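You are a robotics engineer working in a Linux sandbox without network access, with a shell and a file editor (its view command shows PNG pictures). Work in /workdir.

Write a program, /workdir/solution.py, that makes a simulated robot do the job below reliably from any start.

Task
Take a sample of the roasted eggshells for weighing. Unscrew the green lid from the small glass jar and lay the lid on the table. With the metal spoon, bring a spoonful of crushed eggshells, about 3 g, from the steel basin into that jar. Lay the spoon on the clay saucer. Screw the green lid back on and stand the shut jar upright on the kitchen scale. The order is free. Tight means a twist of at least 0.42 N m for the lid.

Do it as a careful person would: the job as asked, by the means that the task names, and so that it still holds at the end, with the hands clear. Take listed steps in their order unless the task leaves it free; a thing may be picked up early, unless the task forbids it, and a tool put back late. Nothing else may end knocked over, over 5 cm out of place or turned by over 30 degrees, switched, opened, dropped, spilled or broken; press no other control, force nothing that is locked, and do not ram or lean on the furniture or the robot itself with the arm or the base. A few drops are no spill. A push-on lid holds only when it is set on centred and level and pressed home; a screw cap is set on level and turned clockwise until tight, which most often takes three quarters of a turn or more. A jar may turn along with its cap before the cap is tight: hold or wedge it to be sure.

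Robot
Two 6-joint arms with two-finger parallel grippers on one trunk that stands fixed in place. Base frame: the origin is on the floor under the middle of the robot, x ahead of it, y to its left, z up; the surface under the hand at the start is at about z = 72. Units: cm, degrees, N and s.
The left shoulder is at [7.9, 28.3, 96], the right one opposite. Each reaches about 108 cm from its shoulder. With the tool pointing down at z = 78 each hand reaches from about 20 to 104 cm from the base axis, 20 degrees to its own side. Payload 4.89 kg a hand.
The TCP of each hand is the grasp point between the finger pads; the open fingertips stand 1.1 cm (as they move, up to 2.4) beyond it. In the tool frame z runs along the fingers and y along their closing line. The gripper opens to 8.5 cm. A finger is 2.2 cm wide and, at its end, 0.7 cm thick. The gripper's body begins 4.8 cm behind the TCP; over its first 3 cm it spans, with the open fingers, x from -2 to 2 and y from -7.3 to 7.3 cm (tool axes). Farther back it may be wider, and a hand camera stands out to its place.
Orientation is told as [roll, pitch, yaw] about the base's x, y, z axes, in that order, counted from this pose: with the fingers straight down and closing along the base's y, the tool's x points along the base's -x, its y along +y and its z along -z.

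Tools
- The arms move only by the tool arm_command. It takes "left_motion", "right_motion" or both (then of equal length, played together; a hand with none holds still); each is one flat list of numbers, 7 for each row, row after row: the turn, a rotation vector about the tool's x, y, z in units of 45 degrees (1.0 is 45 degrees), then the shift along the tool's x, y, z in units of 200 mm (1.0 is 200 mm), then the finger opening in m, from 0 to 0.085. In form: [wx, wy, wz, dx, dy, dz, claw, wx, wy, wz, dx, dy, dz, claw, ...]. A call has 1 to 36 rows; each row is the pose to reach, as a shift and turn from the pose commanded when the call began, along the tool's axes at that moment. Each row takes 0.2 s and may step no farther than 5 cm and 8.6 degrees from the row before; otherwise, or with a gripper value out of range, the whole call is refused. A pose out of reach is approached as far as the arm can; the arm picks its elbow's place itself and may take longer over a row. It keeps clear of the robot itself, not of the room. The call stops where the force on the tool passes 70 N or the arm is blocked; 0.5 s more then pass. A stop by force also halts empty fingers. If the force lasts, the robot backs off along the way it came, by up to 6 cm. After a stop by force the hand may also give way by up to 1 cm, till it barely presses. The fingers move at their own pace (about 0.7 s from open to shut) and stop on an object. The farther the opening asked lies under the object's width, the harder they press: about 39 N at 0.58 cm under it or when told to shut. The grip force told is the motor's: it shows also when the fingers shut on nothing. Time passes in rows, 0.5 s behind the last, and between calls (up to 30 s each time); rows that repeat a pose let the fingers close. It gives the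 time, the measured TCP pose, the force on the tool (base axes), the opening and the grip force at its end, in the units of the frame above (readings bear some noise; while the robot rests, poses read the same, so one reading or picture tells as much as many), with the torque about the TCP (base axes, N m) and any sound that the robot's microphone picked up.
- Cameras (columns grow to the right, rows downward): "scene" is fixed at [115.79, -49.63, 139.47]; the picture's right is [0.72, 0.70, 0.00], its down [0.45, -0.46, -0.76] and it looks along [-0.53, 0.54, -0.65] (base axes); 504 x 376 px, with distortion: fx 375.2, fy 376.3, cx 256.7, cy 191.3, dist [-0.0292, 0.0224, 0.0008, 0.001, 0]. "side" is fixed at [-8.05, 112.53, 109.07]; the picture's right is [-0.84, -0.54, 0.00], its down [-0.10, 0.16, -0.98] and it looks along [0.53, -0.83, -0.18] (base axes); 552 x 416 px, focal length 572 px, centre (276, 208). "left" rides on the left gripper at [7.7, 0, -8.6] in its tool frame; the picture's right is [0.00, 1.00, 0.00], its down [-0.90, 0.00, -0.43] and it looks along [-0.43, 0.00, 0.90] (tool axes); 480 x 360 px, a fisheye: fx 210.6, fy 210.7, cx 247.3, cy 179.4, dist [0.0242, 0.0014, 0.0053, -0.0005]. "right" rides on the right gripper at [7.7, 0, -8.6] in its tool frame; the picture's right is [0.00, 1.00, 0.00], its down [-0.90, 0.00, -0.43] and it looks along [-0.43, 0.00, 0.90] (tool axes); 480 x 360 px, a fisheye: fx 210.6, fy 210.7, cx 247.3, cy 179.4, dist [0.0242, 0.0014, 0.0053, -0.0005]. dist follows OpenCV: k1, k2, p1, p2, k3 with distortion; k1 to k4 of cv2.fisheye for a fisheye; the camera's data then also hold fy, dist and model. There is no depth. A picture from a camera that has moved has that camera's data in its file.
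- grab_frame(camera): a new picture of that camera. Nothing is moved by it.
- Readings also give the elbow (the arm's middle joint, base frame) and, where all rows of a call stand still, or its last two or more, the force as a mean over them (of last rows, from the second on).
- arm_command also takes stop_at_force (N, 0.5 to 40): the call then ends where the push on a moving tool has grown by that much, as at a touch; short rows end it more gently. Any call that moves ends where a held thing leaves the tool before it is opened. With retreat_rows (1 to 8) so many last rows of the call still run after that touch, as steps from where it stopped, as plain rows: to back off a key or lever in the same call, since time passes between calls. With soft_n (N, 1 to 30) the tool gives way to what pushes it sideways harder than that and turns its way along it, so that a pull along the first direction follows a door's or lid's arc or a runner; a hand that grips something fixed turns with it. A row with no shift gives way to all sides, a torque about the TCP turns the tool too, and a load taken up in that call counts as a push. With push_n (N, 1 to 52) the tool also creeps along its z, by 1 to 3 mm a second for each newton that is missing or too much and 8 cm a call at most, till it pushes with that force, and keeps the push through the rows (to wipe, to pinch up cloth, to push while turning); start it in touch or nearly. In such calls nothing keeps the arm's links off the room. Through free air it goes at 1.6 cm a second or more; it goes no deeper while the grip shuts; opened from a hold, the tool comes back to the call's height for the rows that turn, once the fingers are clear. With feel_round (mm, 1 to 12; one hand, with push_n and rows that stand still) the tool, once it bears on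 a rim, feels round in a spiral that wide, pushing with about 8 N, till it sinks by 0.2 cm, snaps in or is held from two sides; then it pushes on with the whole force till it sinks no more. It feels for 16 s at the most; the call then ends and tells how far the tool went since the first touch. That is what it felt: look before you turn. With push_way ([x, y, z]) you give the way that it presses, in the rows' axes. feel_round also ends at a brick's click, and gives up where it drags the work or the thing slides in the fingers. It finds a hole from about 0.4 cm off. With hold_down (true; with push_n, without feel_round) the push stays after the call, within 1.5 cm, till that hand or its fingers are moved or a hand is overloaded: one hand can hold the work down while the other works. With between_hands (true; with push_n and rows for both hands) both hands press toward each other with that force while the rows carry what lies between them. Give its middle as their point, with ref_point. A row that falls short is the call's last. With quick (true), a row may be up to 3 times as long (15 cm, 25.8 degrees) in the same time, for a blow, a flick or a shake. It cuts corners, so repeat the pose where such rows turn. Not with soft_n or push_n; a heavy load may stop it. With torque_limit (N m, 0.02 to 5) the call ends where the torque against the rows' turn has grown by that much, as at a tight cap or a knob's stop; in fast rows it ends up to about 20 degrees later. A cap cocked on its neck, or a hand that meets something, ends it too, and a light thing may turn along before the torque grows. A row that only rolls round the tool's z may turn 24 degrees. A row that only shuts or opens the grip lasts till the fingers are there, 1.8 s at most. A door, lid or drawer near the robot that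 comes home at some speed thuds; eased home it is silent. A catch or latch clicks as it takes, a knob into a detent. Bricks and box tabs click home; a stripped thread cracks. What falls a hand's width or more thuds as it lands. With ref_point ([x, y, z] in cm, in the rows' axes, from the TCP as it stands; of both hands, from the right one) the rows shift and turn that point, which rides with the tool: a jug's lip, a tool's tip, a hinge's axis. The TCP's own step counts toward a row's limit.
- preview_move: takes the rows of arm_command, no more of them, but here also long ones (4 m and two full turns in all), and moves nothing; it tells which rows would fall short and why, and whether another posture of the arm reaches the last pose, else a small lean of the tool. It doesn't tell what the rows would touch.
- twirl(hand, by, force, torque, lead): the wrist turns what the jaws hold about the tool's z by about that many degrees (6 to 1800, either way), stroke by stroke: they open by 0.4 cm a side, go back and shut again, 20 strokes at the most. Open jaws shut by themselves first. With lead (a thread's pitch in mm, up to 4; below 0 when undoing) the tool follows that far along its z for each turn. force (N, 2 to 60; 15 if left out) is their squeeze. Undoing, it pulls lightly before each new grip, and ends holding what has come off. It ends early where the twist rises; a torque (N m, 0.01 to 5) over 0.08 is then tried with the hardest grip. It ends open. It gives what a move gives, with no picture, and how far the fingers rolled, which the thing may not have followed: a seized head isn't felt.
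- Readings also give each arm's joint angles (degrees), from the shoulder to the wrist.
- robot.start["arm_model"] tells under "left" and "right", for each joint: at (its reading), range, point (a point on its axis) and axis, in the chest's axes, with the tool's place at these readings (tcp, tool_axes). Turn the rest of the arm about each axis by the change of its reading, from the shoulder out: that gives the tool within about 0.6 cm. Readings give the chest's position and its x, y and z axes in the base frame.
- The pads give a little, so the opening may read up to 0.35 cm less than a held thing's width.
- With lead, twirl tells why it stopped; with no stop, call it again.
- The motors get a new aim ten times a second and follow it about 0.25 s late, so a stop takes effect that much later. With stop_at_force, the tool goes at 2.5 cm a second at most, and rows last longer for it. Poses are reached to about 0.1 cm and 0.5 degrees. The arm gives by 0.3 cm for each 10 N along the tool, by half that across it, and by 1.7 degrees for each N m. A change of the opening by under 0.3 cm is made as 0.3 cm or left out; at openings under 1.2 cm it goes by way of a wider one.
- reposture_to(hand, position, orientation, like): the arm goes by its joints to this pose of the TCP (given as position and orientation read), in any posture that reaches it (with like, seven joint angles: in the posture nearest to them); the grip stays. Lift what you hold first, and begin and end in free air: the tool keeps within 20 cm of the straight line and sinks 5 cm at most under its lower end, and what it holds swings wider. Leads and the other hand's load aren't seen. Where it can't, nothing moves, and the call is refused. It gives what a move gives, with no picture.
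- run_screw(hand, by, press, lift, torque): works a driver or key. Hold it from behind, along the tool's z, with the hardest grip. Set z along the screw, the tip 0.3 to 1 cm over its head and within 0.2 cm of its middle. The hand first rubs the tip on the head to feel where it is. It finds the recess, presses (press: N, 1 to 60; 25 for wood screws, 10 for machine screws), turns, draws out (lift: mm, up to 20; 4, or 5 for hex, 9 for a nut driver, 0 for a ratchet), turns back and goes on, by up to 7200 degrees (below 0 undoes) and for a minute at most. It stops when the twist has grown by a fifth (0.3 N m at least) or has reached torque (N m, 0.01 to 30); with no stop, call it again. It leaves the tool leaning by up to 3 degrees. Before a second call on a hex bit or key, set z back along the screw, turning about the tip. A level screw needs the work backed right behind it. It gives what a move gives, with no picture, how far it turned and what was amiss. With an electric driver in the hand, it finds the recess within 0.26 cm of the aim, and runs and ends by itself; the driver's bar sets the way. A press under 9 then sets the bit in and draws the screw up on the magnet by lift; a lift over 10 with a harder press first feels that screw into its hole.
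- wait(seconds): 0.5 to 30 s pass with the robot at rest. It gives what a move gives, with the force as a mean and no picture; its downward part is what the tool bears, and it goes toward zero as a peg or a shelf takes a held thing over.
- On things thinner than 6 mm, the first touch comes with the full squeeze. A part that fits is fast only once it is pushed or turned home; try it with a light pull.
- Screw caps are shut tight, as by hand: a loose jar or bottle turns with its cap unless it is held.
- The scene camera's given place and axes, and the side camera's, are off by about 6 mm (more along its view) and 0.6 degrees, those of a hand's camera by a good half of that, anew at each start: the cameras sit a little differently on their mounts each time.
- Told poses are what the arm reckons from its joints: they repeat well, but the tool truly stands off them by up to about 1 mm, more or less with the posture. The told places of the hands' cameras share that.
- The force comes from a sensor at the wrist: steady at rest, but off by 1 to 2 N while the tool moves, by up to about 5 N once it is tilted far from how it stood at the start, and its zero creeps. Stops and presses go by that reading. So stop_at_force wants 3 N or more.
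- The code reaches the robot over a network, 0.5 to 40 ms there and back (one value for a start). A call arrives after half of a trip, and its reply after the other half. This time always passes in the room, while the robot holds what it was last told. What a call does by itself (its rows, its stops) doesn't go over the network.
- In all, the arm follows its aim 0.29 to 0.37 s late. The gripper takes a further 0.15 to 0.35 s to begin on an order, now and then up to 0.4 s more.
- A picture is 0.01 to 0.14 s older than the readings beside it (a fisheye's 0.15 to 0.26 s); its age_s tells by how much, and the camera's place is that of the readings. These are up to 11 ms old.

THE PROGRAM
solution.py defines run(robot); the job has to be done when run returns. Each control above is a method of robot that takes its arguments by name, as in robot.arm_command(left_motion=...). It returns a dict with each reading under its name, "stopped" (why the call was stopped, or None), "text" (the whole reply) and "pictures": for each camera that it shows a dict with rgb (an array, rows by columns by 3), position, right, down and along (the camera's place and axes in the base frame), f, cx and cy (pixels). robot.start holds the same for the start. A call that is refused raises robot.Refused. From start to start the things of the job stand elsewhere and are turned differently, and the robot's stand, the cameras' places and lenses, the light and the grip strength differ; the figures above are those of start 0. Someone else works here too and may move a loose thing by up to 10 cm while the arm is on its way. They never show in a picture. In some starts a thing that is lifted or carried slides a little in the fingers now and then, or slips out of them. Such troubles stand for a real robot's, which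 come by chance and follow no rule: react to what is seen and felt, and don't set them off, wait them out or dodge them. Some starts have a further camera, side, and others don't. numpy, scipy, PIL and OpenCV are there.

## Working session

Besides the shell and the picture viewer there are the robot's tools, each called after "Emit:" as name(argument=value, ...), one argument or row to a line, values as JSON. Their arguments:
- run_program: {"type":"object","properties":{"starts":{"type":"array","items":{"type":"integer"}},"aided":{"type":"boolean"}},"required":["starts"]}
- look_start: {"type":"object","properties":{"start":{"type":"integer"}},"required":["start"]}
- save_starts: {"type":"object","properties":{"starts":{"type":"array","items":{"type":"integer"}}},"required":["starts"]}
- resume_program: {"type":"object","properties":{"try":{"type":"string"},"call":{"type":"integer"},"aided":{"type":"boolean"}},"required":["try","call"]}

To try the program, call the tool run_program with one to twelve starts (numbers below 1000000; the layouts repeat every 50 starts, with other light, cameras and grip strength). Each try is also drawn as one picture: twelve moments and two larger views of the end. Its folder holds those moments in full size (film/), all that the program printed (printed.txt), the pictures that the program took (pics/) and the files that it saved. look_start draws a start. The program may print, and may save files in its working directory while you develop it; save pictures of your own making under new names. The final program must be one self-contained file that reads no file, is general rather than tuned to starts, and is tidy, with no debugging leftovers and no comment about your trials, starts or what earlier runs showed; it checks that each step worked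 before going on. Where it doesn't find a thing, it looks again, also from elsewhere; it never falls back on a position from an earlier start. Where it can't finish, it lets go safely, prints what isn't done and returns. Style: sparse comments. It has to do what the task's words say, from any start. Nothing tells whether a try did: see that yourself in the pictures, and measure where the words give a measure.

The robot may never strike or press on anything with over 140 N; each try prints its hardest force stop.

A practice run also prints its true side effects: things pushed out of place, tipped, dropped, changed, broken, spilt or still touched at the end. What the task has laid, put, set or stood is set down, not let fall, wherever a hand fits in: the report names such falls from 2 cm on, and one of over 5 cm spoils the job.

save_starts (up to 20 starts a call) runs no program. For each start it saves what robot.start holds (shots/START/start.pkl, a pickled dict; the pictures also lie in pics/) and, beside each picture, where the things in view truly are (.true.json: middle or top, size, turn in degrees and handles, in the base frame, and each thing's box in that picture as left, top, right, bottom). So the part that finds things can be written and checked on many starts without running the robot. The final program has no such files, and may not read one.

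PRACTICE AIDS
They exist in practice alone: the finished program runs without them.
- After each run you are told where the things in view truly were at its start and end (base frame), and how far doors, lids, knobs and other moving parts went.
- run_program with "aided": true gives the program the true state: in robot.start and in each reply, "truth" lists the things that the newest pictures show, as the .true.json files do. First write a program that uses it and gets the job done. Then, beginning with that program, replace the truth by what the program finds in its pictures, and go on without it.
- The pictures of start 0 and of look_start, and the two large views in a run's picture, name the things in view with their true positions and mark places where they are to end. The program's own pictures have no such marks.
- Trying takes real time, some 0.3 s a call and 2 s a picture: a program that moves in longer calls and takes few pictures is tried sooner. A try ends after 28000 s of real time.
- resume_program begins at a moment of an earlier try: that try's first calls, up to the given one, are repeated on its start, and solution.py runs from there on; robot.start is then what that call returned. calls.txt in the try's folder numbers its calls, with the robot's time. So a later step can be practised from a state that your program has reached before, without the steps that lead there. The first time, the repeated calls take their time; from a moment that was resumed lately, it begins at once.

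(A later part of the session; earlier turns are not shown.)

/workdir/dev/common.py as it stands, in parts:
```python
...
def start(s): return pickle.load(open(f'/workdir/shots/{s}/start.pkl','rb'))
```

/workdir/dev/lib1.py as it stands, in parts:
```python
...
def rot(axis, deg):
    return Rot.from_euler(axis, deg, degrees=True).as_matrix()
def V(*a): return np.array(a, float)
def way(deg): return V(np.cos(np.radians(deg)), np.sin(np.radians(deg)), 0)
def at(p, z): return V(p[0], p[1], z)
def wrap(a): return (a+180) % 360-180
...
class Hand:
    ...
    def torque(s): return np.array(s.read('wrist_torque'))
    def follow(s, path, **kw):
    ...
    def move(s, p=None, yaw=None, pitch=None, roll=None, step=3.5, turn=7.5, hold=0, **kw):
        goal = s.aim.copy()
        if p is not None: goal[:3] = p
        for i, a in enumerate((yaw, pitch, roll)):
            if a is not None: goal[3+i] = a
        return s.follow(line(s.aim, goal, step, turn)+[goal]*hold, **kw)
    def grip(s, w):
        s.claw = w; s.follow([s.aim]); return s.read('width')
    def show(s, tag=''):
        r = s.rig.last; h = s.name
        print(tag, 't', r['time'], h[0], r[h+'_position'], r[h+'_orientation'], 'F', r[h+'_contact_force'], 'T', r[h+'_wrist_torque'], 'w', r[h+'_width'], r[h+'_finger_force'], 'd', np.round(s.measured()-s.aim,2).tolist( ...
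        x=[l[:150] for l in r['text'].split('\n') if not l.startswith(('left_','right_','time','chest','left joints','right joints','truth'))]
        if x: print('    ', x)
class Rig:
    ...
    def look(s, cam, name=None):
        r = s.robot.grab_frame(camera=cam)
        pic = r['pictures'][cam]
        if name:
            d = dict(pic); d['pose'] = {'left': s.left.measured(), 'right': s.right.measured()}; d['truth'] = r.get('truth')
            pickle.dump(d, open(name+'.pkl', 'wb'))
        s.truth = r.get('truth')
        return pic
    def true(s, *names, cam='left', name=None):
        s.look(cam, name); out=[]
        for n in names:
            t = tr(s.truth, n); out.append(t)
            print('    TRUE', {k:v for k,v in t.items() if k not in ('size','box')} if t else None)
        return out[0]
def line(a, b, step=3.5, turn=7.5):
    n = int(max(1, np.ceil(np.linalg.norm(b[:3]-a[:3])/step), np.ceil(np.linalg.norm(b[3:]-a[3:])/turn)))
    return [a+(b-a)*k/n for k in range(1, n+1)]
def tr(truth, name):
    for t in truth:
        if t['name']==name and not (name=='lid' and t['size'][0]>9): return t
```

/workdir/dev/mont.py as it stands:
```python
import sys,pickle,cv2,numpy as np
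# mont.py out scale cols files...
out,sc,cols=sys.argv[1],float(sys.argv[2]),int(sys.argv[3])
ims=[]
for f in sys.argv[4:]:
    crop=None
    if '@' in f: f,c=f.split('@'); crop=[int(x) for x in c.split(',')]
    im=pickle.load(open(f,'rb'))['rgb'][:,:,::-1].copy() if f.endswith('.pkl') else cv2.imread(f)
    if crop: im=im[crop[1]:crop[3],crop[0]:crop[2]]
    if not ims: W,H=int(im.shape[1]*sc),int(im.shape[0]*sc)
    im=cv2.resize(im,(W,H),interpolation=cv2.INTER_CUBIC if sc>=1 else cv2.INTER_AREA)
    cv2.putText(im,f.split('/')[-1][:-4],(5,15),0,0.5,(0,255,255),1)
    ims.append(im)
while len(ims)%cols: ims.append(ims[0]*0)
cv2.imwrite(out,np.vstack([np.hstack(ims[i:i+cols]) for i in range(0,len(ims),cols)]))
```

View /workdir/dev/m.png

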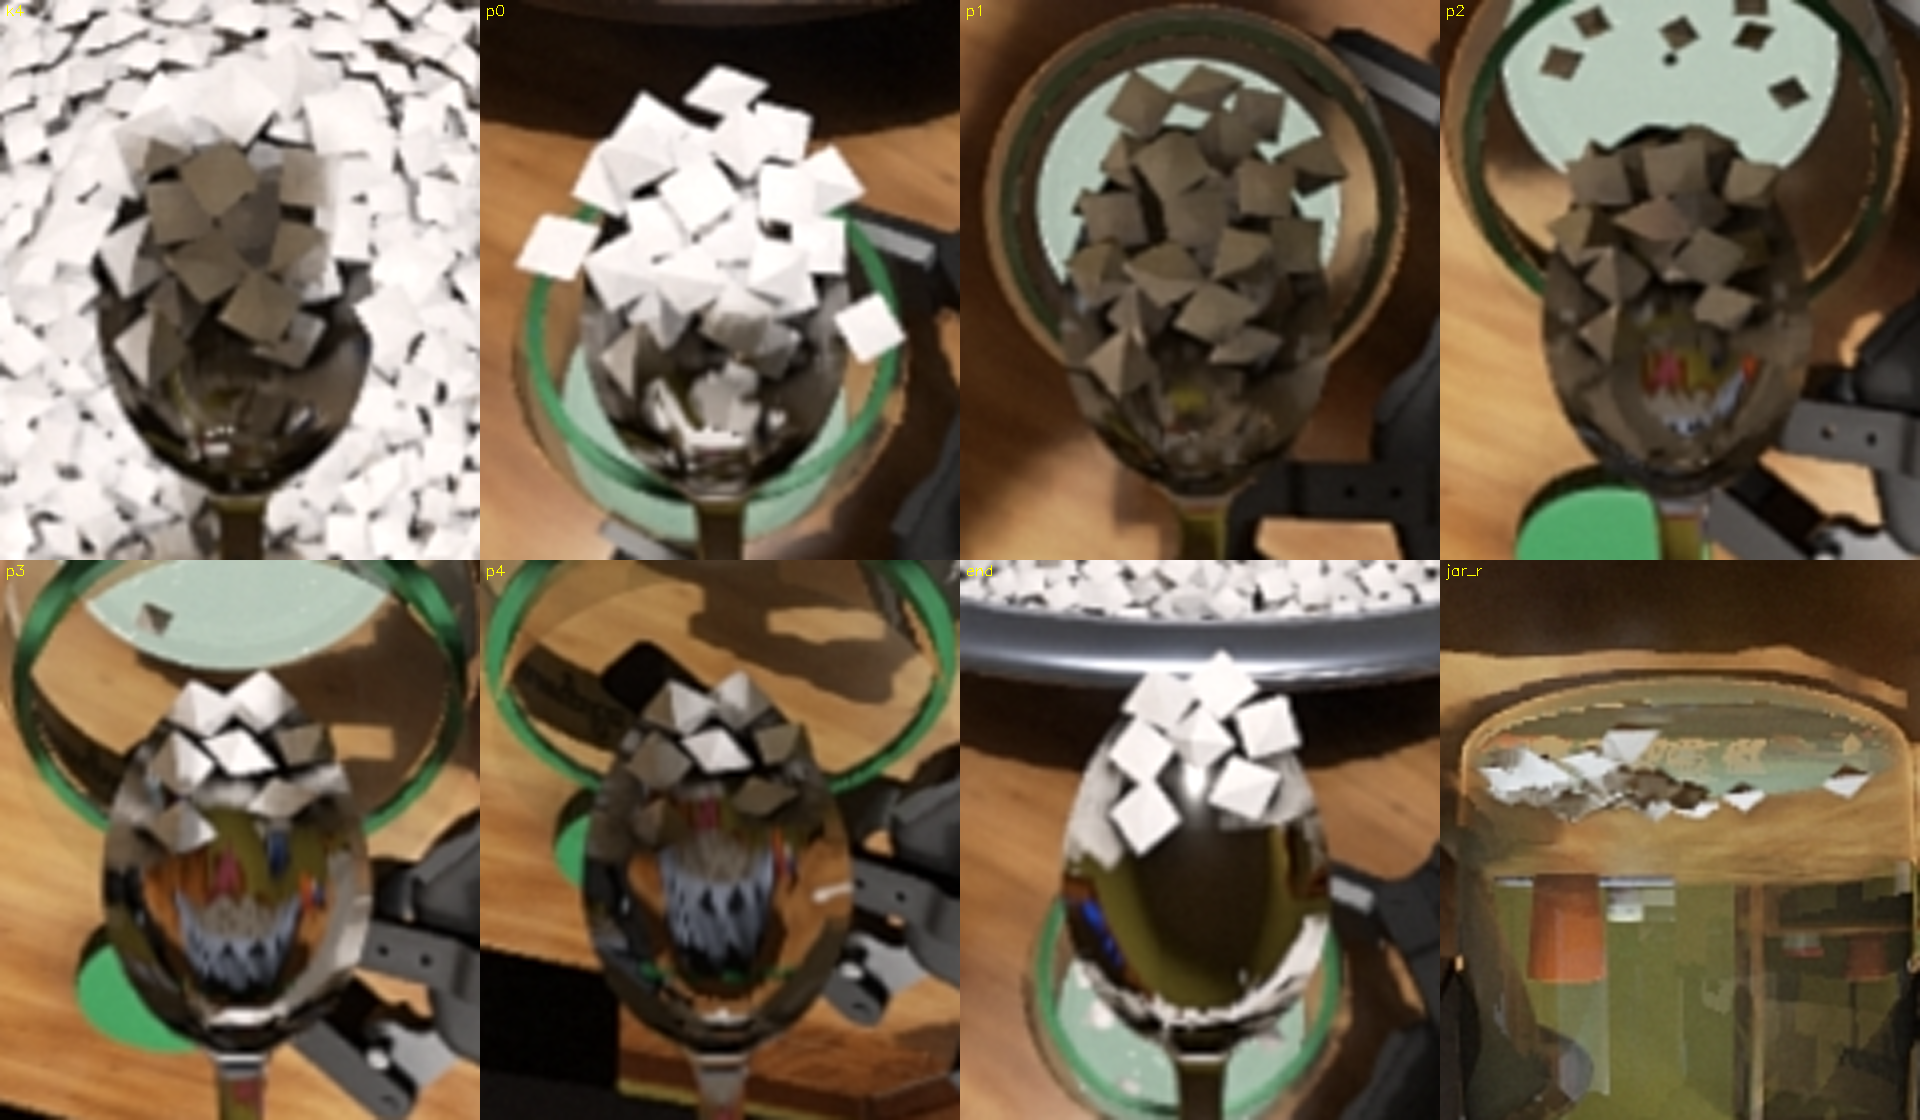

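View /workdir/dev/m2.png

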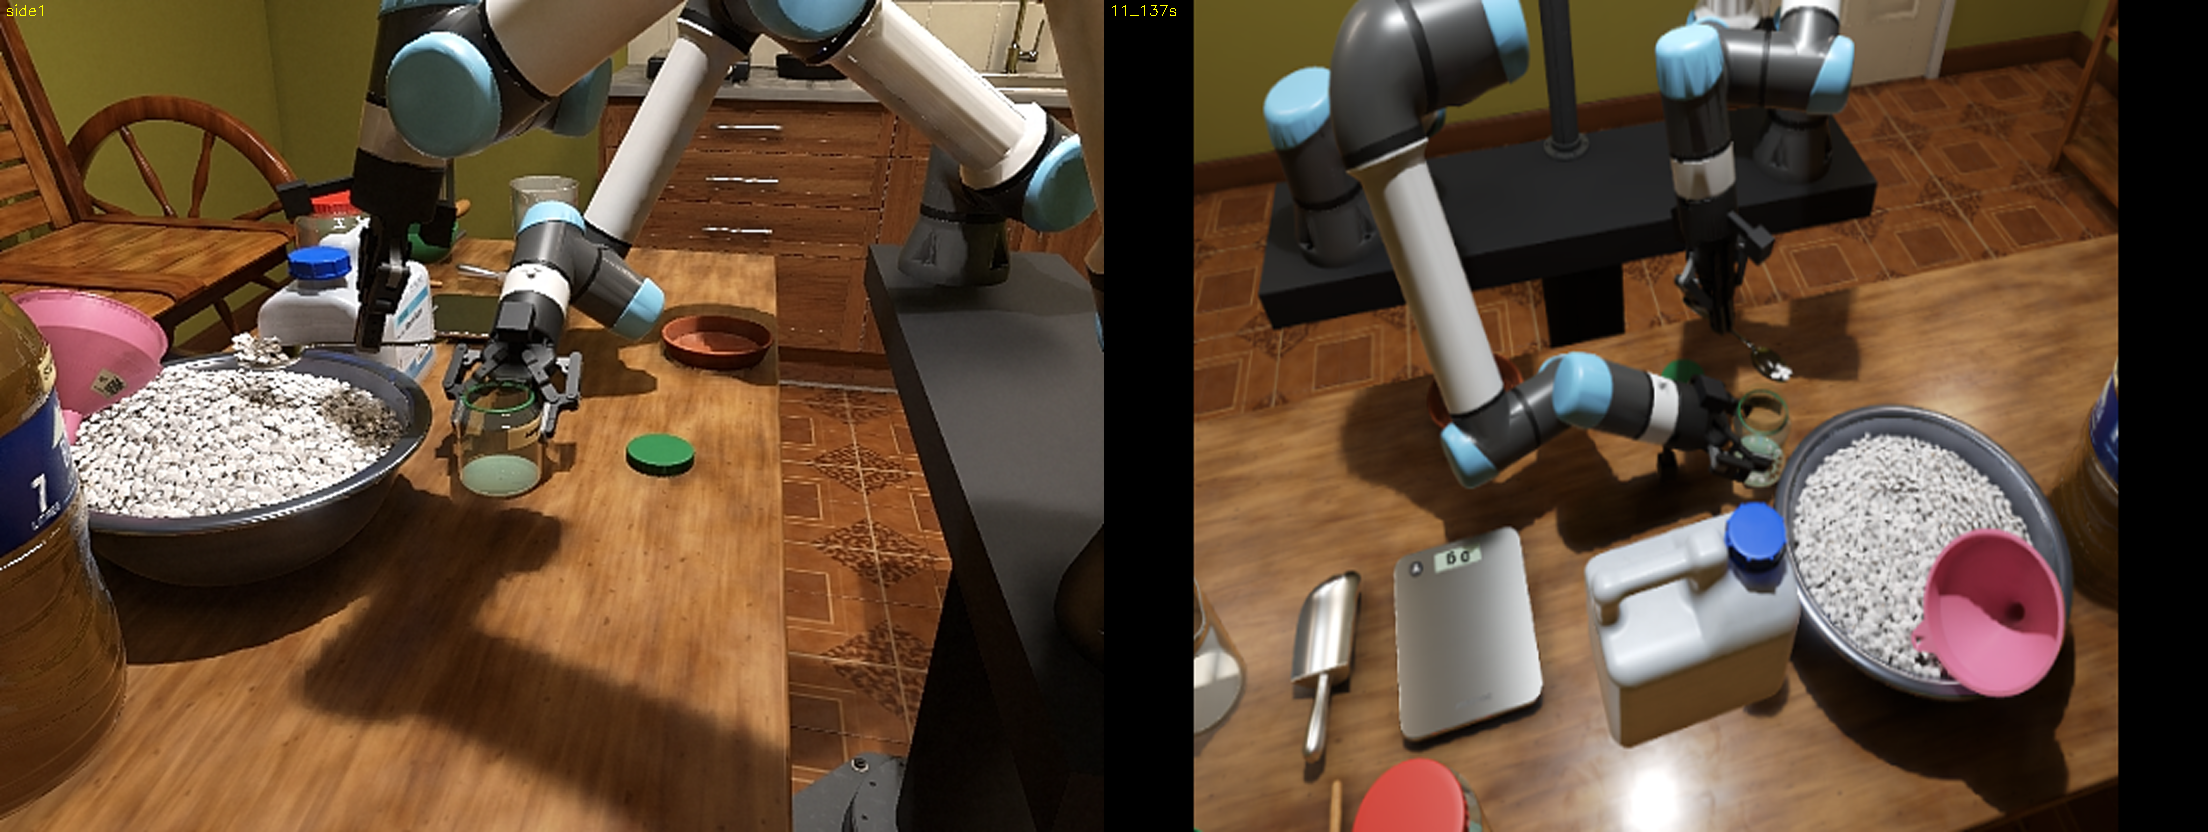

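```bash
cd /workdir/dev; cat > e5.py <<'E'
def run(robot):
    g = Rig(robot); L, R = g.left, g.right
    T = robot.start['truth']
    jar = V(*tr(T,'sample jar')['centre']); pan = V(*tr(T,'kitchen scale pan')['top'])
    R.move([68,-26,100],0,10,0, step=4.5); g.look('right','r1')
    R.move([50,-22,100],0,20,0, step=4.5); g.look('right','r2')
    L.move([72,28,102],0,5,0, step=4.5); g.look('left','l1')
    L.move([50,30,100],0,20,0, step=4.5); g.look('left','l2')
    if abs(jar[0]-58)<0.05:
        R.move(at(jar,95),0,0); R.move(at(jar,87)); jar = V(*g.true('sample jar',cam='right',name='hover')['centre'])
        R.move(at(jar,87)); R.move(at(jar,83.2)); R.grip(0); R.move(at(jar,86.5)); R.move([60,-26,86.5]); R.move(at(pan,86.5)); R.move(at(pan,85),step=0.4); R.grip(8.5)
        R.move(at(pan,90)); R.move(at(pan-V(8,0,0),88),hold=3); g.look('right','empty')
E
cat lib1.py e5.py > ../solution.py
```

```text
(no output)
```

Emit:
run_program(
  starts=[2,51,64,70,75,84],
  aided=true,
)

```text
start 2: the program ran to its end; ended at 24 s after 22 calls; force stops 0; side effects: none; picture: runs/007_start2/film.png
truly, at the start (base frame, cm): sample jar middle [58.0, 5.0, 77.4], turned -90.0 degrees; spoon middle [52.2, 21.3, 72.9], turned -58.0 degrees; steel basin middle [80.0, 30.0, 77.3], turned -90.0 degrees; plant saucer middle [48.2, -11.6, 73.4], turned 135.0 degrees; kitchen scale pan top [73.3, -26.5, 73.8], turned -88.0 degrees; lid middle [58.0, 5.0, 82.4], turned -90.0 degrees; kitchen scale tare button middle [63.1, -32.3, 73.9], slid to -0.0 (shut 0.0, open 0.2); white bottle cap middle [83.1, 59.3, 109.9], turned -46.0 degrees; kitchen scale middle [71.5, -26.5, 72.9], turned -88.0 degrees; funnel middle [92.1, 33.6, 84.3], turned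 -115.0 degrees; blue canister cap middle [80.8, 7.6, 90.7], turned -87.0 degrees; plastic canister middle [81.2, 0.0, 81.9], turned -87.0 degrees; big vinegar bottle middle [83.1, 59.3, 91.3], turned -46.0 degrees; hand scoop middle [71.5, -43.5, 74.1], turned -4.0 degrees; lid middle [96.5, -30.0, 88.4], turned -105.0 degrees
truly, at the end (base frame, cm): sample jar middle [73.3, -26.4, 79.2], turned -90.0 degrees; spoon middle [52.2, 21.3, 72.9], turned -58.0 degrees; steel basin middle [80.0, 30.0, 77.3], turned -90.0 degrees; plant saucer middle [48.2, -11.6, 73.4], turned 135.0 degrees; kitchen scale pan top [73.3, -26.5, 73.8], turned -88.0 degrees; lid middle [73.3, -26.4, 84.2], turned -90.0 degrees; kitchen scale tare button middle [63.1, -32.3, 73.9], slid to -0.0 (shut 0.0, open 0.2); kitchen scale middle [71.5, -26.5, 72.9], turned -88.0 degrees; hand scoop middle [71.5, -43.5, 74.1], turned -4.0 degrees; plastic canister middle [81.2, 0.0, 81.9], turned -87.0 degrees; lid middle [96.5, -30.0, 88.4], turned -105.0 degrees; small batch jar middle [96.5, -30.0, 80.4], turned -105.0 degrees; measuring jug middle [70.0, -60.0, 79.2], turned -110.0 degrees; blue canister cap middle [80.8, 7.6, 90.7], turned -87.0 degrees; wooden spoon middle [95.0, -42.0, 72.8], turned 0.0 degrees; green bowl middle [93.5, -57.5, 75.1], turned -90.0 degrees
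truly, parts that move: kitchen scale tare button slides from 0 (shut) to 2 (open) mm: -0 at the start, -0 to -0 on the way, -0 at the end
    TRUE {'name': 'sample jar', 'centre': [58.0, 5.0, 77.4], 'yaw': -90.0, 'tilt': 0, 'foot_top_z': [72.0, 82.8]}

start 51: the program ran to its end; ended at 6 s after 8 calls; force stops 0; side effects: none; picture: runs/007_start51/film.png
truly, at the start (base frame, cm): sample jar middle [53.8, -6.6, 77.4], turned -48.0 degrees; spoon middle [33.3, 8.2, 72.9], turned -3.0 degrees; steel basin middle [75.0, 25.0, 77.3], turned -90.0 degrees; plant saucer middle [34.1, -15.8, 73.4], turned 95.0 degrees; kitchen scale pan top [68.3, -31.5, 73.8], turned -88.0 degrees; funnel middle [87.1, 28.6, 84.3], turned -115.0 degrees; blue canister cap middle [75.8, 2.6, 90.7], turned -87.0 degrees; lid middle [53.8, -6.6, 82.4], turned -48.0 degrees; big vinegar bottle middle [78.1, 54.3, 91.3], turned -46.0 degrees; kitchen scale tare button middle [58.1, -37.3, 73.9], slid to -0.0 (shut 0.0, open 0.2); kitchen scale middle [66.5, -31.5, 72.9], turned -88.0 degrees; plastic canister middle [76.2, -5.0, 81.9], turned -87.0 degrees; lid middle [91.5, -35.0, 88.4], turned -105.0 degrees; hand scoop middle [66.5, -48.5, 74.1], turned -4.0 degrees; small batch jar middle [91.5, -35.0, 80.4], turned -105.0 degrees
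truly, at the end (base frame, cm): sample jar middle [53.8, -6.6, 77.4], turned -48.0 degrees; spoon middle [33.3, 8.2, 72.9], turned -3.0 degrees; steel basin middle [75.0, 25.0, 77.3], turned -90.0 degrees; plant saucer middle [34.1, -15.8, 73.4], turned 95.0 degrees; kitchen scale pan top [68.3, -31.5, 73.8], turned -88.0 degrees; lid middle [53.8, -6.6, 82.4], turned -48.0 degrees; kitchen scale tare button middle [58.1, -37.3, 73.9], slid to -0.0 (shut 0.0, open 0.2); kitchen scale middle [66.5, -31.5, 72.9], turned -88.0 degrees; plastic canister middle [76.2, -5.0, 81.9], turned -87.0 degrees; blue canister cap middle [75.8, 2.6, 90.7], turned -87.0 degrees; big vinegar bottle middle [78.1, 54.3, 91.3], turned -46.0 degrees; funnel middle [87.1, 28.6, 84.3], turned -115.0 degrees; hand scoop middle [66.5, -48.5, 74.1], turned -4.0 degrees; lid middle [91.5, -35.0, 88.4], turned -105.0 degrees
truly, parts that move: kitchen scale tare button slides from 0 (shut) to 2 (open) mm: -0 at the start, -0 to -0 on the way, -0 at the end

start 64: the program ran to its end; ended at 6 s after 8 calls; force stops 0; side effects: none; picture: runs/007_start64/film.png
truly, at the start (base frame, cm): sample jar middle [55.3, -1.5, 77.4], turned 131.0 degrees; spoon middle [32.3, 3.9, 72.9], turned -88.0 degrees; steel basin middle [75.0, 25.0, 77.3], turned -90.0 degrees; plant saucer middle [33.4, -17.2, 73.4], turned 18.0 degrees; kitchen scale pan top [68.3, -31.5, 73.8], turned -88.0 degrees; blue canister cap middle [75.8, 2.6, 90.7], turned -87.0 degrees; funnel middle [87.1, 28.6, 84.3], turned -115.0 degrees; lid middle [55.3, -1.5, 82.4], turned 131.0 degrees; lid middle [91.5, -35.0, 88.4], turned -105.0 degrees; kitchen scale middle [66.5, -31.5, 72.9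], turned -88.0 degrees; kitchen scale tare button middle [58.1, -37.3, 73.9], slid to -0.0 (shut 0.0, open 0.2); hand scoop middle [66.5, -48.5, 74.1], turned -4.0 degrees; plastic canister middle [76.2, -5.0, 81.9], turned -87.0 degrees; small batch jar middle [91.5, -35.0, 80.4], turned -105.0 degrees; big vinegar bottle middle [78.1, 54.3, 91.3], turned -46.0 degrees; white bottle cap middle [78.1, 54.3, 109.9], turned -46.0 degrees
truly, at the end (base frame, cm): sample jar middle [55.3, -1.5, 77.4], turned 131.0 degrees; spoon middle [32.3, 3.9, 72.9], turned -88.0 degrees; steel basin middle [75.0, 25.0, 77.3], turned -90.0 degrees; plant saucer middle [33.4, -17.2, 73.4], turned 18.0 degrees; kitchen scale pan top [68.3, -31.5, 73.8], turned -88.0 degrees; lid middle [55.3, -1.5, 82.4], turned 131.0 degrees; kitchen scale tare button middle [58.1, -37.3, 73.9], slid to -0.0 (shut 0.0, open 0.2); kitchen scale middle [66.5, -31.5, 72.9], turned -88.0 degrees; plastic canister middle [76.2, -5.0, 81.9], turned -87.0 degrees; blue canister cap middle [75.8, 2.6, 90.7], turned -87.0 degrees; white bottle cap middle [78.1, 54.3, 109.9], turned -46.0 degrees; big vinegar bottle middle [78.1, 54.3, 91.3], turned -46.0 degrees; funnel middle [87.1, 28.6, 84.3], turned -115.0 degrees; hand scoop middle [66.5, -48.5, 74.1], turned -4.0 degrees; lid middle [91.5, -35.0, 88.4], turned -105.0 degrees
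truly, parts that move: kitchen scale tare button slides from 0 (shut) to 2 (open) mm: -0 at the start, -0 to -0 on the way, -0 at the end

start 70: the program ran to its end; ended at 7 s after 8 calls; force stops 0; side effects: none; picture: runs/007_start70/film.png
truly, at the start (base frame, cm): sample jar middle [50.5, 23.7, 77.4], turned -132.0 degrees; spoon middle [49.0, 57.6, 72.9], turned -78.0 degrees; steel basin middle [85.0, 35.0, 77.3], turned -90.0 degrees; plant saucer middle [42.6, -20.1, 73.4], turned -124.0 degrees; kitchen scale pan top [78.3, -21.5, 73.8], turned -88.0 degrees; lid middle [50.5, 23.7, 82.4], turned -132.0 degrees; kitchen scale tare button middle [68.1, -27.3, 73.9], slid to -0.0 (shut 0.0, open 0.2); kitchen scale middle [76.5, -21.5, 72.9], turned -88.0 degrees; plastic canister middle [86.2, 5.0, 81.9], turned -87.0 degrees; hand scoop middle [76.5, -38.5, 74.1], turned -4.0 degrees; blue canister cap middle [85.8, 12.6, 90.7], turned -87.0 degrees; lid middle [101.5, -25.0, 88.4], turned -105.0 degrees; small batch jar middle [101.5, -25.0, 80.4], turned -105.0 degrees; measuring jug middle [75.0, -55.0, 79.2], turned -110.0 degrees
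truly, at the end (base frame, cm): sample jar middle [50.5, 23.7, 77.4], turned -132.0 degrees; spoon middle [49.0, 57.6, 72.9], turned -78.0 degrees; steel basin middle [85.0, 35.0, 77.3], turned -90.0 degrees; plant saucer middle [42.6, -20.1, 73.4], turned -124.0 degrees; kitchen scale pan top [78.3, -21.5, 73.8], turned -88.0 degrees; lid middle [50.5, 23.7, 82.4], turned -132.0 degrees; kitchen scale tare button middle [68.1, -27.3, 73.9], slid to -0.0 (shut 0.0, open 0.2); kitchen scale middle [76.5, -21.5, 72.9], turned -88.0 degrees; hand scoop middle [76.5, -38.5, 74.1], turned -4.0 degrees; blue canister cap middle [85.8, 12.6, 90.7], turned -87.0 degrees
truly, parts that move: kitchen scale tare button slides from 0 (shut) to 2 (open) mm: -0 at the start, -0 to -0 on the way, -0 at the end

start 75: the program ran to its end; ended at 6 s after 8 calls; force stops 0; side effects: none; picture: runs/007_start75/film.png
truly, at the start (base frame, cm): sample jar middle [37.0, -4.8, 77.4], turned 137.0 degrees; spoon middle [37.6, 37.1, 72.9], turned -142.0 degrees; steel basin middle [80.0, 30.0, 77.3], turned -90.0 degrees; plant saucer middle [56.2, -6.4, 73.4], turned -160.0 degrees; kitchen scale pan top [73.3, -26.5, 73.8], turned -88.0 degrees; lid middle [37.0, -4.8, 82.4], turned 137.0 degrees; kitchen scale tare button middle [63.1, -32.3, 73.9], slid to -0.0 (shut 0.0, open 0.2); kitchen scale middle [71.5, -26.5, 72.9], turned -88.0 degrees; plastic canister middle [81.2, 0.0, 81.9], turned -87.0 degrees; blue canister cap middle [80.8, 7.6, 90.7], turned -87.0 degrees; funnel middle [92.1, 33.6, 84.3], turned -115.0 degrees; hand scoop middle [71.5, -43.5, 74.1], turned -4.0 degrees; big vinegar bottle middle [83.1, 59.3, 91.3], turned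 -46.0 degrees; white bottle cap middle [83.1, 59.3, 109.9], turned -46.0 degrees
truly, at the end (base frame, cm): sample jar middle [37.0, -4.8, 77.4], turned 137.0 degrees; spoon middle [37.6, 37.1, 72.9], turned -142.0 degrees; steel basin middle [80.0, 30.0, 77.3], turned -90.0 degrees; plant saucer middle [56.2, -6.4, 73.4], turned -160.0 degrees; kitchen scale pan top [73.3, -26.5, 73.8], turned -88.0 degrees; lid middle [37.0, -4.8, 82.4], turned 137.0 degrees; kitchen scale tare button middle [63.1, -32.3, 73.9], slid to -0.0 (shut 0.0, open 0.2); kitchen scale middle [71.5, -26.5, 72.9], turned -88.0 degrees; blue canister cap middle [80.8, 7.6, 90.7], turned -87.0 degrees; hand scoop middle [71.5, -43.5, 74.1], turned -4.0 degrees; plastic canister middle [81.2, 0.0, 81.9], turned -87.0 degrees
truly, parts that move: kitchen scale tare button slides from 0 (shut) to 2 (open) mm: -0 at the start, -0 to -0 on the way, -0 at the end

start 84: the program ran to its end; ended at 6 s after 8 calls; force stops 0; side effects: none; picture: runs/007_start84/film.png
truly, at the start (base frame, cm): sample jar middle [44.5, -1.5, 77.4], turned 141.0 degrees; spoon middle [28.7, 26.5, 72.9], turned -80.0 degrees; steel basin middle [75.0, 35.0, 77.3], turned -90.0 degrees; plant saucer middle [33.4, -22.7, 73.4], turned 152.0 degrees; kitchen scale pan top [68.3, -21.5, 73.8], turned -88.0 degrees; blue canister cap middle [75.8, 12.6, 90.7], turned -87.0 degrees; kitchen scale tare button middle [58.1, -27.3, 73.9], slid to -0.0 (shut 0.0, open 0.2); kitchen scale middle [66.5, -21.5, 72.9], turned -88.0 degrees; lid middle [91.5, -25.0, 88.4], turned -105.0 degrees; lid middle [44.5, -1.5, 82.4], turned 141.0 degrees; hand scoop middle [66.5, -38.5, 74.1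], turned -4.0 degrees; funnel middle [87.1, 38.6, 84.3], turned -115.0 degrees; plastic canister middle [76.2, 5.0, 81.9], turned -87.0 degrees; small batch jar middle [91.5, -25.0, 80.4], turned -105.0 degrees; measuring jug middle [65.0, -55.0, 79.2], turned -110.0 degrees; white bottle cap middle [78.1, 64.3, 109.9], turned -46.0 degrees
truly, at the end (base frame, cm): sample jar middle [44.5, -1.5, 77.4], turned 141.0 degrees; spoon middle [28.7, 26.5, 72.9], turned -80.0 degrees; steel basin middle [75.0, 35.0, 77.3], turned -90.0 degrees; plant saucer middle [33.4, -22.7, 73.4], turned 152.0 degrees; kitchen scale pan top [68.3, -21.5, 73.8], turned -88.0 degrees; lid middle [44.5, -1.5, 82.4], turned 141.0 degrees; kitchen scale tare button middle [58.1, -27.3, 73.9], slid to -0.0 (shut 0.0, open 0.2); kitchen scale middle [66.5, -21.5, 72.9], turned -88.0 degrees; blue canister cap middle [75.8, 12.6, 90.7], turned -87.0 degrees; hand scoop middle [66.5, -38.5, 74.1], turned -4.0 degrees; funnel middle [87.1, 38.6, 84.3], turned -115.0 degrees; plastic canister middle [76.2, 5.0, 81.9], turned -87.0 degrees; measuring jug middle [65.0, -55.0, 79.2], turned -110.0 degrees; lid middle [91.5, -25.0, 88.4], turned -105.0 degrees
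truly, parts that move: kitchen scale tare button slides from 0 (shut) to 2 (open) mm: -0 at the start, -0 to -0 on the way, -0 at the end
```

```bash
cd /workdir/dev; ls -l --time-style=full-iso ../runs/007_*/film.png; R=../runs/007_start2; python3 mont.py m.png 1 3 $R/{r1,r2,l1,l2,hover,empty}.pkl
cat > e6.py <<'E'
def run(robot):
    g = Rig(robot); L, R = g.left, g.right
    B = V(80,30,0); W = V(58.45,17.27,0); h = 30.6
    home = L.aim.copy()
    def pose(c, dip, roll=0):
        M = rot('z',h)@rot('y',dip)@rot('x',roll)
        T = M@rot('z',180)@rot('y',15)
        y,p,r = Rot.from_matrix(T).as_euler('ZYX',degrees=True)
        return np.r_[c-M@V(8.8,0,-1.8), h-180+wrap(y-h+180), p, r]
    def sweep(keys, step=0.8, turn=4, **kw):
        path=[]
        keys=[np.r_[k[0],k[1:],0,0][:6] for k in keys]
        for a,b in zip(keys,keys[1:]): path += line(a,b, step, turn)
        return L.follow([pose(q[:3],q[3],q[4]) for q in path], **kw)
    C = lambda r,z: at(B,z)-way(h)*r
    M = lambda r,z: at(W,z)+way(h)*r
    q = pose(C(9,90),0); L.move(at(L.aim,91.5)); L.move(q[:3],*q[3:])
    for n in range(2):
        if n==0: sweep([(C(9,90),0),(C(9.5,87),30),(C(8.5,83.9),30),(C(5.5,83.4),15),(C(4.5,84),0),(C(4.5,88),-10)],step=1.2,turn=6)
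        else: sweep([(M(0,91),0),(C(10,89),10),(C(10,86),25),(C(9,83.2),25),(C(5,82.9),15),(C(3,83.3),8),(C(3,84.3),0),(C(4.5,88),-10)],step=1.5,turn=6)
        g.true('spoon',name=f'a{n}')
        c=C(4.5,88)
        sweep([(c,-10,0),(c,-5,20),(c,-5,-20),(c,-5,0),(c,15,0),(c,-10,0)],turn=6)
        sweep([(c,-10),(M(-1.0,86.5),-7)],step=1.5); g.true('spoon',name=f'b{n}')
        sweep([(M(-1.0,86.5),-7),(M(-1.3,85.2),25),(M(-0.8,84.3),45),(M(-0.3,84),60),(M(0,84),80)],turn=6); g.true('spoon',name=f'c{n}')
        a=pose(M(0,84),80); b=pose(M(0,86),80)
        if n==0: L.follow([b,a]*3+[a])
        else: L.follow([pose(M(0.7,84),72),pose(M(-0.5,84),84)]*3+[a], quick=True)
        L.show('shake'); g.true('spoon',name=f'd{n}')
        sweep([(M(0,84),80),(M(0,89),70),(M(0,91),0)],step=2,turn=7)
        q=L.aim.copy(); L.move(q[:3]+way(h+90)*3+way(h)*3.5); g.true('spoon',name=f'e{n}'); L.move(q[:3])
    L.move(home[:3],*home[3:]); L.move(at(home,76.5),pitch=19); L.move(at(home,74.6),step=0.4,stop_at_force=3); L.show('spoon down'); L.grip(3); L.move(at(home,90)); L.claw=8.5
    L.move(at(W,88)-way(90)*3.3,-90,25); g.look('left','inside')
    D=V(42.8,10.1,0)
    L.move(at(D,88),-135,0); L.move(at(D,73.9)); L.grip(6.8); L.show('c1'); L.grip(8.5); L.move(yaw=-45,turn=15); L.move(at(D,73.7)); L.grip(0); L.show('c2')
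    L.move(at(D,87)); L.move(at(W,87)); g.true('lid','sample jar',name='over')
    L.move(at(W,85)); L.move(at(W,83),step=0.15,stop_at_force=5); L.show('set'); g.true('lid')
    z=L.aim[2]-0.1
    for k in range(7):
        s=L.move(at(W,z-0.1),-135,turn=5,torque_limit=0.35); L.show('turn'); g.true('lid'); z=L.aim[2]
        if s:
            for i in range(6):
                L.move(yaw=L.aim[3]-3); L.show('tight')
                if abs(L.torque[2])>0.7: break
            break
        L.grip(8.5); L.move(at(W,z+0.1),-45,turn=15); L.grip(0); L.show('grip')
    g.true('lid','sample jar',name='tight'); g.look('right','tight_r')
    L.grip(8.5); L.move(at(W,95)); L.move([45,35,98],-90)
    R.grip(8.5); R.move(R.aim[:3]-way(90)*4,step=0.5); R.show('out'); R.move(at(R.aim,92)); R.move(at(W,92),30,0); jar=V(*g.true('sample jar',cam='right')['centre'])
    pan=V(73.3,-26.5,0)
    R.move(at(jar,87)); R.move(at(jar,83.2)); R.grip(0); R.move(at(jar,86.5)); R.move([60,-26,86.5],0); R.move(at(pan,86.5)); R.move(at(pan,85),step=0.4); R.grip(8.5)
    R.move(at(pan,90)); R.move(at(pan-V(8,0,0),88),hold=3); g.look('right','full')
E
cat lib1.py e6.py > ../solution.py
```

```text
-rw-r--r-- 1 agent agent 1194678 1970-01-01 00:00:00.000000000 +0000 ../runs/007_start2/film.png
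-rw-r--r-- 1 agent agent 1013865 1970-01-01 00:00:00.000000000 +0000 ../runs/007_start51/film.png
-rw-r--r-- 1 agent agent 1096377 1970-01-01 00:00:00.000000000 +0000 ../runs/007_start64/film.png
-rw-r--r-- 1 agent agent 1085307 1970-01-01 00:00:00.000000000 +0000 ../runs/007_start70/film.png
-rw-r--r-- 1 agent agent 1151535 1970-01-01 00:00:00.000000000 +0000 ../runs/007_start75/film.png
-rw-r--r-- 1 agent agent 1123779 1970-01-01 00:00:00.000000000 +0000 ../runs/007_start84/film.png
```

View /workdir/dev/m.png

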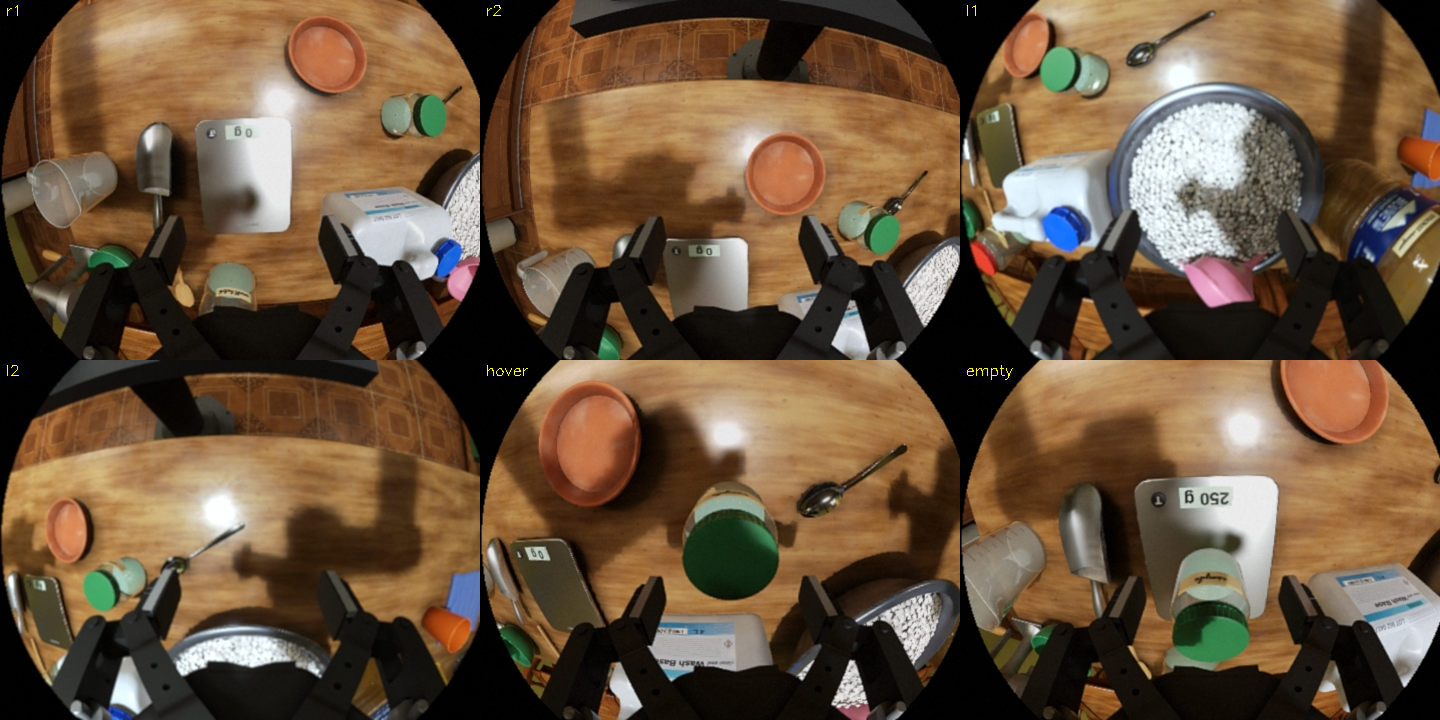

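Emit:
resume_program(
  try="005_start3",
  call=82,
  aided=true,
)

```text
start 3: the program ran to its end; ended at 248 s after 85 calls; force stops 0; side effects: none; picture: runs/008_start3/film.png
truly, at the start (base frame, cm): sample jar middle [45.2, -4.1, 77.4], turned -110.0 degrees; spoon middle [46.8, 43.8, 72.9], turned 45.0 degrees; steel basin middle [80.0, 30.0, 77.3], turned -90.0 degrees; plant saucer middle [38.5, -22.4, 73.4], turned -107.0 degrees; kitchen scale pan top [73.3, -26.5, 73.8], turned -88.0 degrees; big vinegar bottle middle [83.1, 59.3, 91.3], turned -46.0 degrees; kitchen scale tare button middle [63.1, -32.3, 73.9], slid to -0.0 (shut 0.0, open 0.2); kitchen scale middle [71.5, -26.5, 72.9], turned -88.0 degrees; lid middle [96.5, -30.0, 88.4], turned -105.0 degrees; funnel middle [92.1, 33.6, 84.3], turned -115.0 degrees; hand scoop middle [71.5, -43.5, 74.1], turned -4.0 degrees; small batch jar middle [96.5, -30.0, 80.4], turned -105.0 degrees; measuring jug middle [70.0, -60.0, 79.2], turned -110.0 degrees; blue canister cap middle [80.8, 7.6, 90.7], turned -87.0 degrees; plastic canister middle [81.2, 0.0, 81.9], turned -87.0 degrees; wooden spoon middle [95.0, -42.0, 72.8], turned 0.0 degrees
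truly, at the end (base frame, cm): sample jar middle [72.8, -26.7, 79.2], turned -137.0 degrees; spoon middle [47.0, 44.0, 72.9], turned 46.0 degrees; steel basin middle [80.0, 30.0, 77.3], turned -90.0 degrees; plant saucer middle [38.5, -22.4, 73.4], turned -107.0 degrees; kitchen scale pan top [73.3, -26.5, 73.8], turned -88.0 degrees; lid middle [72.8, -26.7, 84.2], turned -49.0 degrees; kitchen scale tare button middle [63.1, -32.3, 73.9], slid to -0.0 (shut 0.0, open 0.2); kitchen scale middle [71.5, -26.5, 72.9], turned -88.0 degrees; hand scoop middle [71.5, -43.5, 74.1], turned -4.0 degrees; plastic canister middle [81.2, 0.0, 81.9], turned -87.0 degrees; lid middle [96.5, -30.0, 88.4], turned -105.0 degrees; small batch jar middle [96.5, -30.0, 80.4], turned -105.0 degrees; measuring jug middle [70.0, -60.0, 79.2], turned -110.0 degrees; blue canister cap middle [80.8, 7.6, 90.7], turned -87.0 degrees; wooden spoon middle [95.0, -42.0, 72.8], turned 0.0 degrees; green bowl middle [93.5, -57.5, 75.1], turned -90.0 degrees
truly, parts that move: kitchen scale tare button slides from 0 (shut) to 2 (open) mm: -0 at the start, -0 to -0 on the way, -0 at the end
eft hand): the force on the tool changed by as much as was asked; the commanded pose now lies on the row's line, as far along as t"]
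    TRUE {'name': 'lid', 'centre': [58.6, 17.3, 82.7], 'yaw': -116.0, 'tilt': 0, 'foot_top_z': [82.0, 83.5]}
turn t 198.1 l [58.6, 17.3, 83.56] [0.0, -0.2, -134.7] F [0.2, 0.2, -1.9] T [-0.04, 0.0, 0.09] w 7.11 39.3 d [0.15, 0.03, 0.04, 0.3, -0.2, 0.1]
    TRUE {'name': 'lid', 'centre': [58.6, 17.3, 82.6], 'yaw': 155.0, 'tilt': 0, 'foot_top_z': [81.9, 83.4]}
grip t 203.1 l [58.59, 17.33, 83.71] [-0.1, -0.2, -44.9] F [-0.6, -0.8, -0.1] T [0.03, -0.03, 0.0] w 7.11 40.4 d [0.14, 0.06, 0.09, 0.1, -0.2, 0.0]
turn t 207.3 l [58.56, 17.32, 83.61] [0.1, -0.2, -135.0] F [-1.1, -1.9, 3.4] T [-0.13, 0.03, 0.07] w 7.11 39.6 d [0.11, 0.05, 0.19, 0.0, -0.2, 0.2]
    TRUE {'name': 'lid', 'centre': [58.6, 17.3, 82.5], 'yaw': 65.0, 'tilt': 0, 'foot_top_z': [81.7, 83.3]}
grip t 212.4 l [58.6, 17.31, 83.63] [0.0, -0.2, -44.9] F [-0.7, 0.1, 0.3] T [-0.05, -0.04, 0.0] w 7.11 39.7 d [0.15, 0.04, 0.11, 0.1, -0.2, 0.1]
turn t 216.3 l [58.55, 17.33, 83.54] [0.0, -0.2, -119.2] F [-1.0, -0.3, 0.6] T [0.0, -0.11, -0.38] w 7.11 39.6 d [0.1, 0.06, 0.18, 0.0, -0.2, 0.1]
     ['stopped in row 16 (left hand): the torque grew by the amount asked; the commanded pose is now the measured one']
    TRUE {'name': 'lid', 'centre': [58.6, 17.4, 82.4], 'yaw': -10.0, 'tilt': 0, 'foot_top_z': [81.7, 83.2]}
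tight t 217.2 l [58.56, 17.34, 83.54] [0.0, -0.2, -120.7] F [-0.5, -0.1, 0.5] T [-0.04, -0.13, 0.4] w 7.11 38.8 d [0.11, 0.07, 0.18, 1.5, -0.2, 0.1]
tight t 218.0 l [58.57, 17.33, 83.54] [0.0, -0.2, -123.5] F [-0.2, 0.1, 0.5] T [-0.08, -0.07, 0.55] w 7.11 39.6 d [0.12, 0.06, 0.18, 1.7, -0.2, 0.1]
tight t 218.8 l [58.58, 17.33, 83.53] [0.0, -0.2, -126.5] F [-0.2, -0.3, 0.0] T [-0.05, -0.05, 0.65] w 7.11 39.7 d [0.13, 0.06, 0.17, 1.7, -0.2, 0.1]
tight t 219.7 l [58.59, 17.33, 83.53] [0.0, -0.2, -129.1] F [0.1, -0.2, 0.0] T [-0.05, -0.06, 0.73] w 7.11 39.0 d [0.14, 0.06, 0.17, 2.1, -0.2, 0.1]
    TRUE {'name': 'lid', 'centre': [58.6, 17.4, 82.4], 'yaw': -20.0, 'tilt': 0, 'foot_top_z': [81.7, 83.2]}
    TRUE {'name': 'sample jar', 'centre': [58.6, 17.4, 77.4], 'yaw': -108.0, 'tilt': 0, 'foot_top_z': [72.0, 82.8]}
out t 228.0 r [58.53, 12.02, 77.51] [0.1, -60.1, 89.2] F [1.7, -0.7, -1.5] T [0.23, 0.12, 0.17] w 8.51 0.1 d [0.04, 0.04, -0.01, -0.6, 0.0, -0.1]
    TRUE {'name': 'sample jar', 'centre': [58.6, 17.3, 77.4], 'yaw': -106.0, 'tilt': 0, 'foot_top_z': [72.0, 82.8]}
```

```bash
cd /workdir/dev; R=../runs/008_start3; head -21 $R/printed.txt | cut -c1-150; python3 mont.py m.png 3 5 $R/{a0,b0,c0,d0,e0,a1,b1,c1,d1,e1}.pkl@190,0,320,140; python3 mont.py m2.png 2.5 2 $R/inside.pkl@130,60,370,300 $R/full.pkl@130,60,370,300
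```

```text
    TRUE {'name': 'spoon', 'centre': [70.9, 24.7, 86.8], 'yaw': 31.0, 'tilt': 10, 'foot_top_z': [84.3, 89.3], 'handles': [[68.7, 23.3, 86.3]]}
    TRUE {'name': 'spoon', 'centre': [52.3, 13.7, 85.5], 'yaw': 31.0, 'tilt': 7, 'foot_top_z': [83.6, 87.5], 'handles': [[50.1, 12.4, 85.2]]}
    TRUE {'name': 'spoon', 'centre': [57.4, 16.7, 90.2], 'yaw': 35.0, 'tilt': 81, 'foot_top_z': [80.6, 99.7], 'handles': [[57.1, 16.4, 92.7]]}
shake t 133.6 l [58.76, 17.44, 92.94] [0.6, -64.9, -149.7] F [0.2, 1.1, -0.7] T [-0.15, 0.03, 0.15] w 0.95 39.4 d [0.1, 0.05, -0.04, -0.3, 0.1, 0.6]
    TRUE {'name': 'spoon', 'centre': [57.4, 16.7, 90.1], 'yaw': 35.0, 'tilt': 81, 'foot_top_z': [80.6, 99.6], 'handles': [[57.1, 16.4, 92.7]]}
    TRUE {'name': 'spoon', 'centre': [54.6, 18.6, 90.8], 'yaw': 31.0, 'tilt': 2, 'foot_top_z': [89.7, 91.9], 'handles': [[52.4, 17.2, 90.8]]}
    TRUE {'name': 'spoon', 'centre': [71.0, 24.7, 86.6], 'yaw': 31.0, 'tilt': 7, 'foot_top_z': [84.5, 88.7], 'handles': [[68.7, 23.3, 86.3]]}
    TRUE {'name': 'spoon', 'centre': [52.4, 13.7, 85.3], 'yaw': 32.0, 'tilt': 4, 'foot_top_z': [83.8, 86.9], 'handles': [[50.2, 12.4, 85.1]]}
    TRUE {'name': 'spoon', 'centre': [57.3, 16.6, 90.1], 'yaw': 38.0, 'tilt': 83, 'foot_top_z': [80.6, 99.6], 'handles': [[57.1, 16.4, 92.7]]}
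shake t 160.1 l [58.85, 17.44, 93.0] [0.3, -64.9, -149.6] F [0.5, 0.3, -0.1] T [-0.06, -0.02, 0.05] w 0.95 39.3 d [0.19, 0.05, 0.02, -0.2, 0.1, 0.3]
    TRUE {'name': 'spoon', 'centre': [57.4, 16.6, 90.2], 'yaw': 37.0, 'tilt': 83, 'foot_top_z': [80.6, 99.7], 'handles': [[57.1, 16.4, 92.8]]}
    TRUE {'name': 'spoon', 'centre': [54.6, 18.6, 90.6], 'yaw': 31.0, 'tilt': 4, 'foot_top_z': [89.1, 92.1], 'handles': [[52.4, 17.2, 90.7]]}
spoon down t 171.2 l [45.08, 42.07, 74.87] [-0.1, 19.1, -135.0] F [0.0, -0.4, 0.0] T [0.07, 0.0, 0.04] w 0.95 39.6 d [0.15, 0.05, -0.0, 0.1, 0.1, 0.0]
     ["stopped in row 5 (left hand): the force on the tool changed by as much as was asked; the commanded pose now lies on the row's line, as far alon
c1 t 181.4 l [43.05, 10.13, 73.87] [0.0, 0.2, -134.9] F [-1.0, 0.4, -0.1] T [-0.07, -0.12, 0.03] w 7.11 15.0 d [0.25, 0.03, -0.03, 0.1, 0.2, 0.1]
c2 t 187.3 l [43.03, 10.14, 73.72] [-0.1, 0.0, -44.9] F [-0.3, 0.1, 0.3] T [-0.04, -0.04, 0.02] w 7.11 39.5 d [0.23, 0.04, 0.02, 0.1, 0.0, 0.0]
    TRUE {'name': 'lid', 'centre': [58.6, 17.4, 86.0], 'yaw': -116.0, 'tilt': 0, 'foot_top_z': [85.3, 86.8]}
    TRUE {'name': 'sample jar', 'centre': [58.5, 17.3, 77.4], 'yaw': -106.0, 'tilt': 0, 'foot_top_z': [72.0, 82.8]}
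set t 193.8 l [58.56, 17.3, 83.72] [-0.2, 0.0, -44.9] F [-0.7, -2.1, -6.2] T [0.03, -0.1, 0.05] w 7.11 39.3 d [0.11, 0.03, 0.0, 0.1, 0.0, -0.1]
     ["stopped in row 10 (left hand): the force on the tool changed by as much as was asked; the commanded pose now lies on the row's line, as far alo
    TRUE {'name': 'lid', 'centre': [58.6, 17.3, 82.7], 'yaw': -116.0, 'tilt': 0, 'foot_top_z': [82.0, 83.5]}
```

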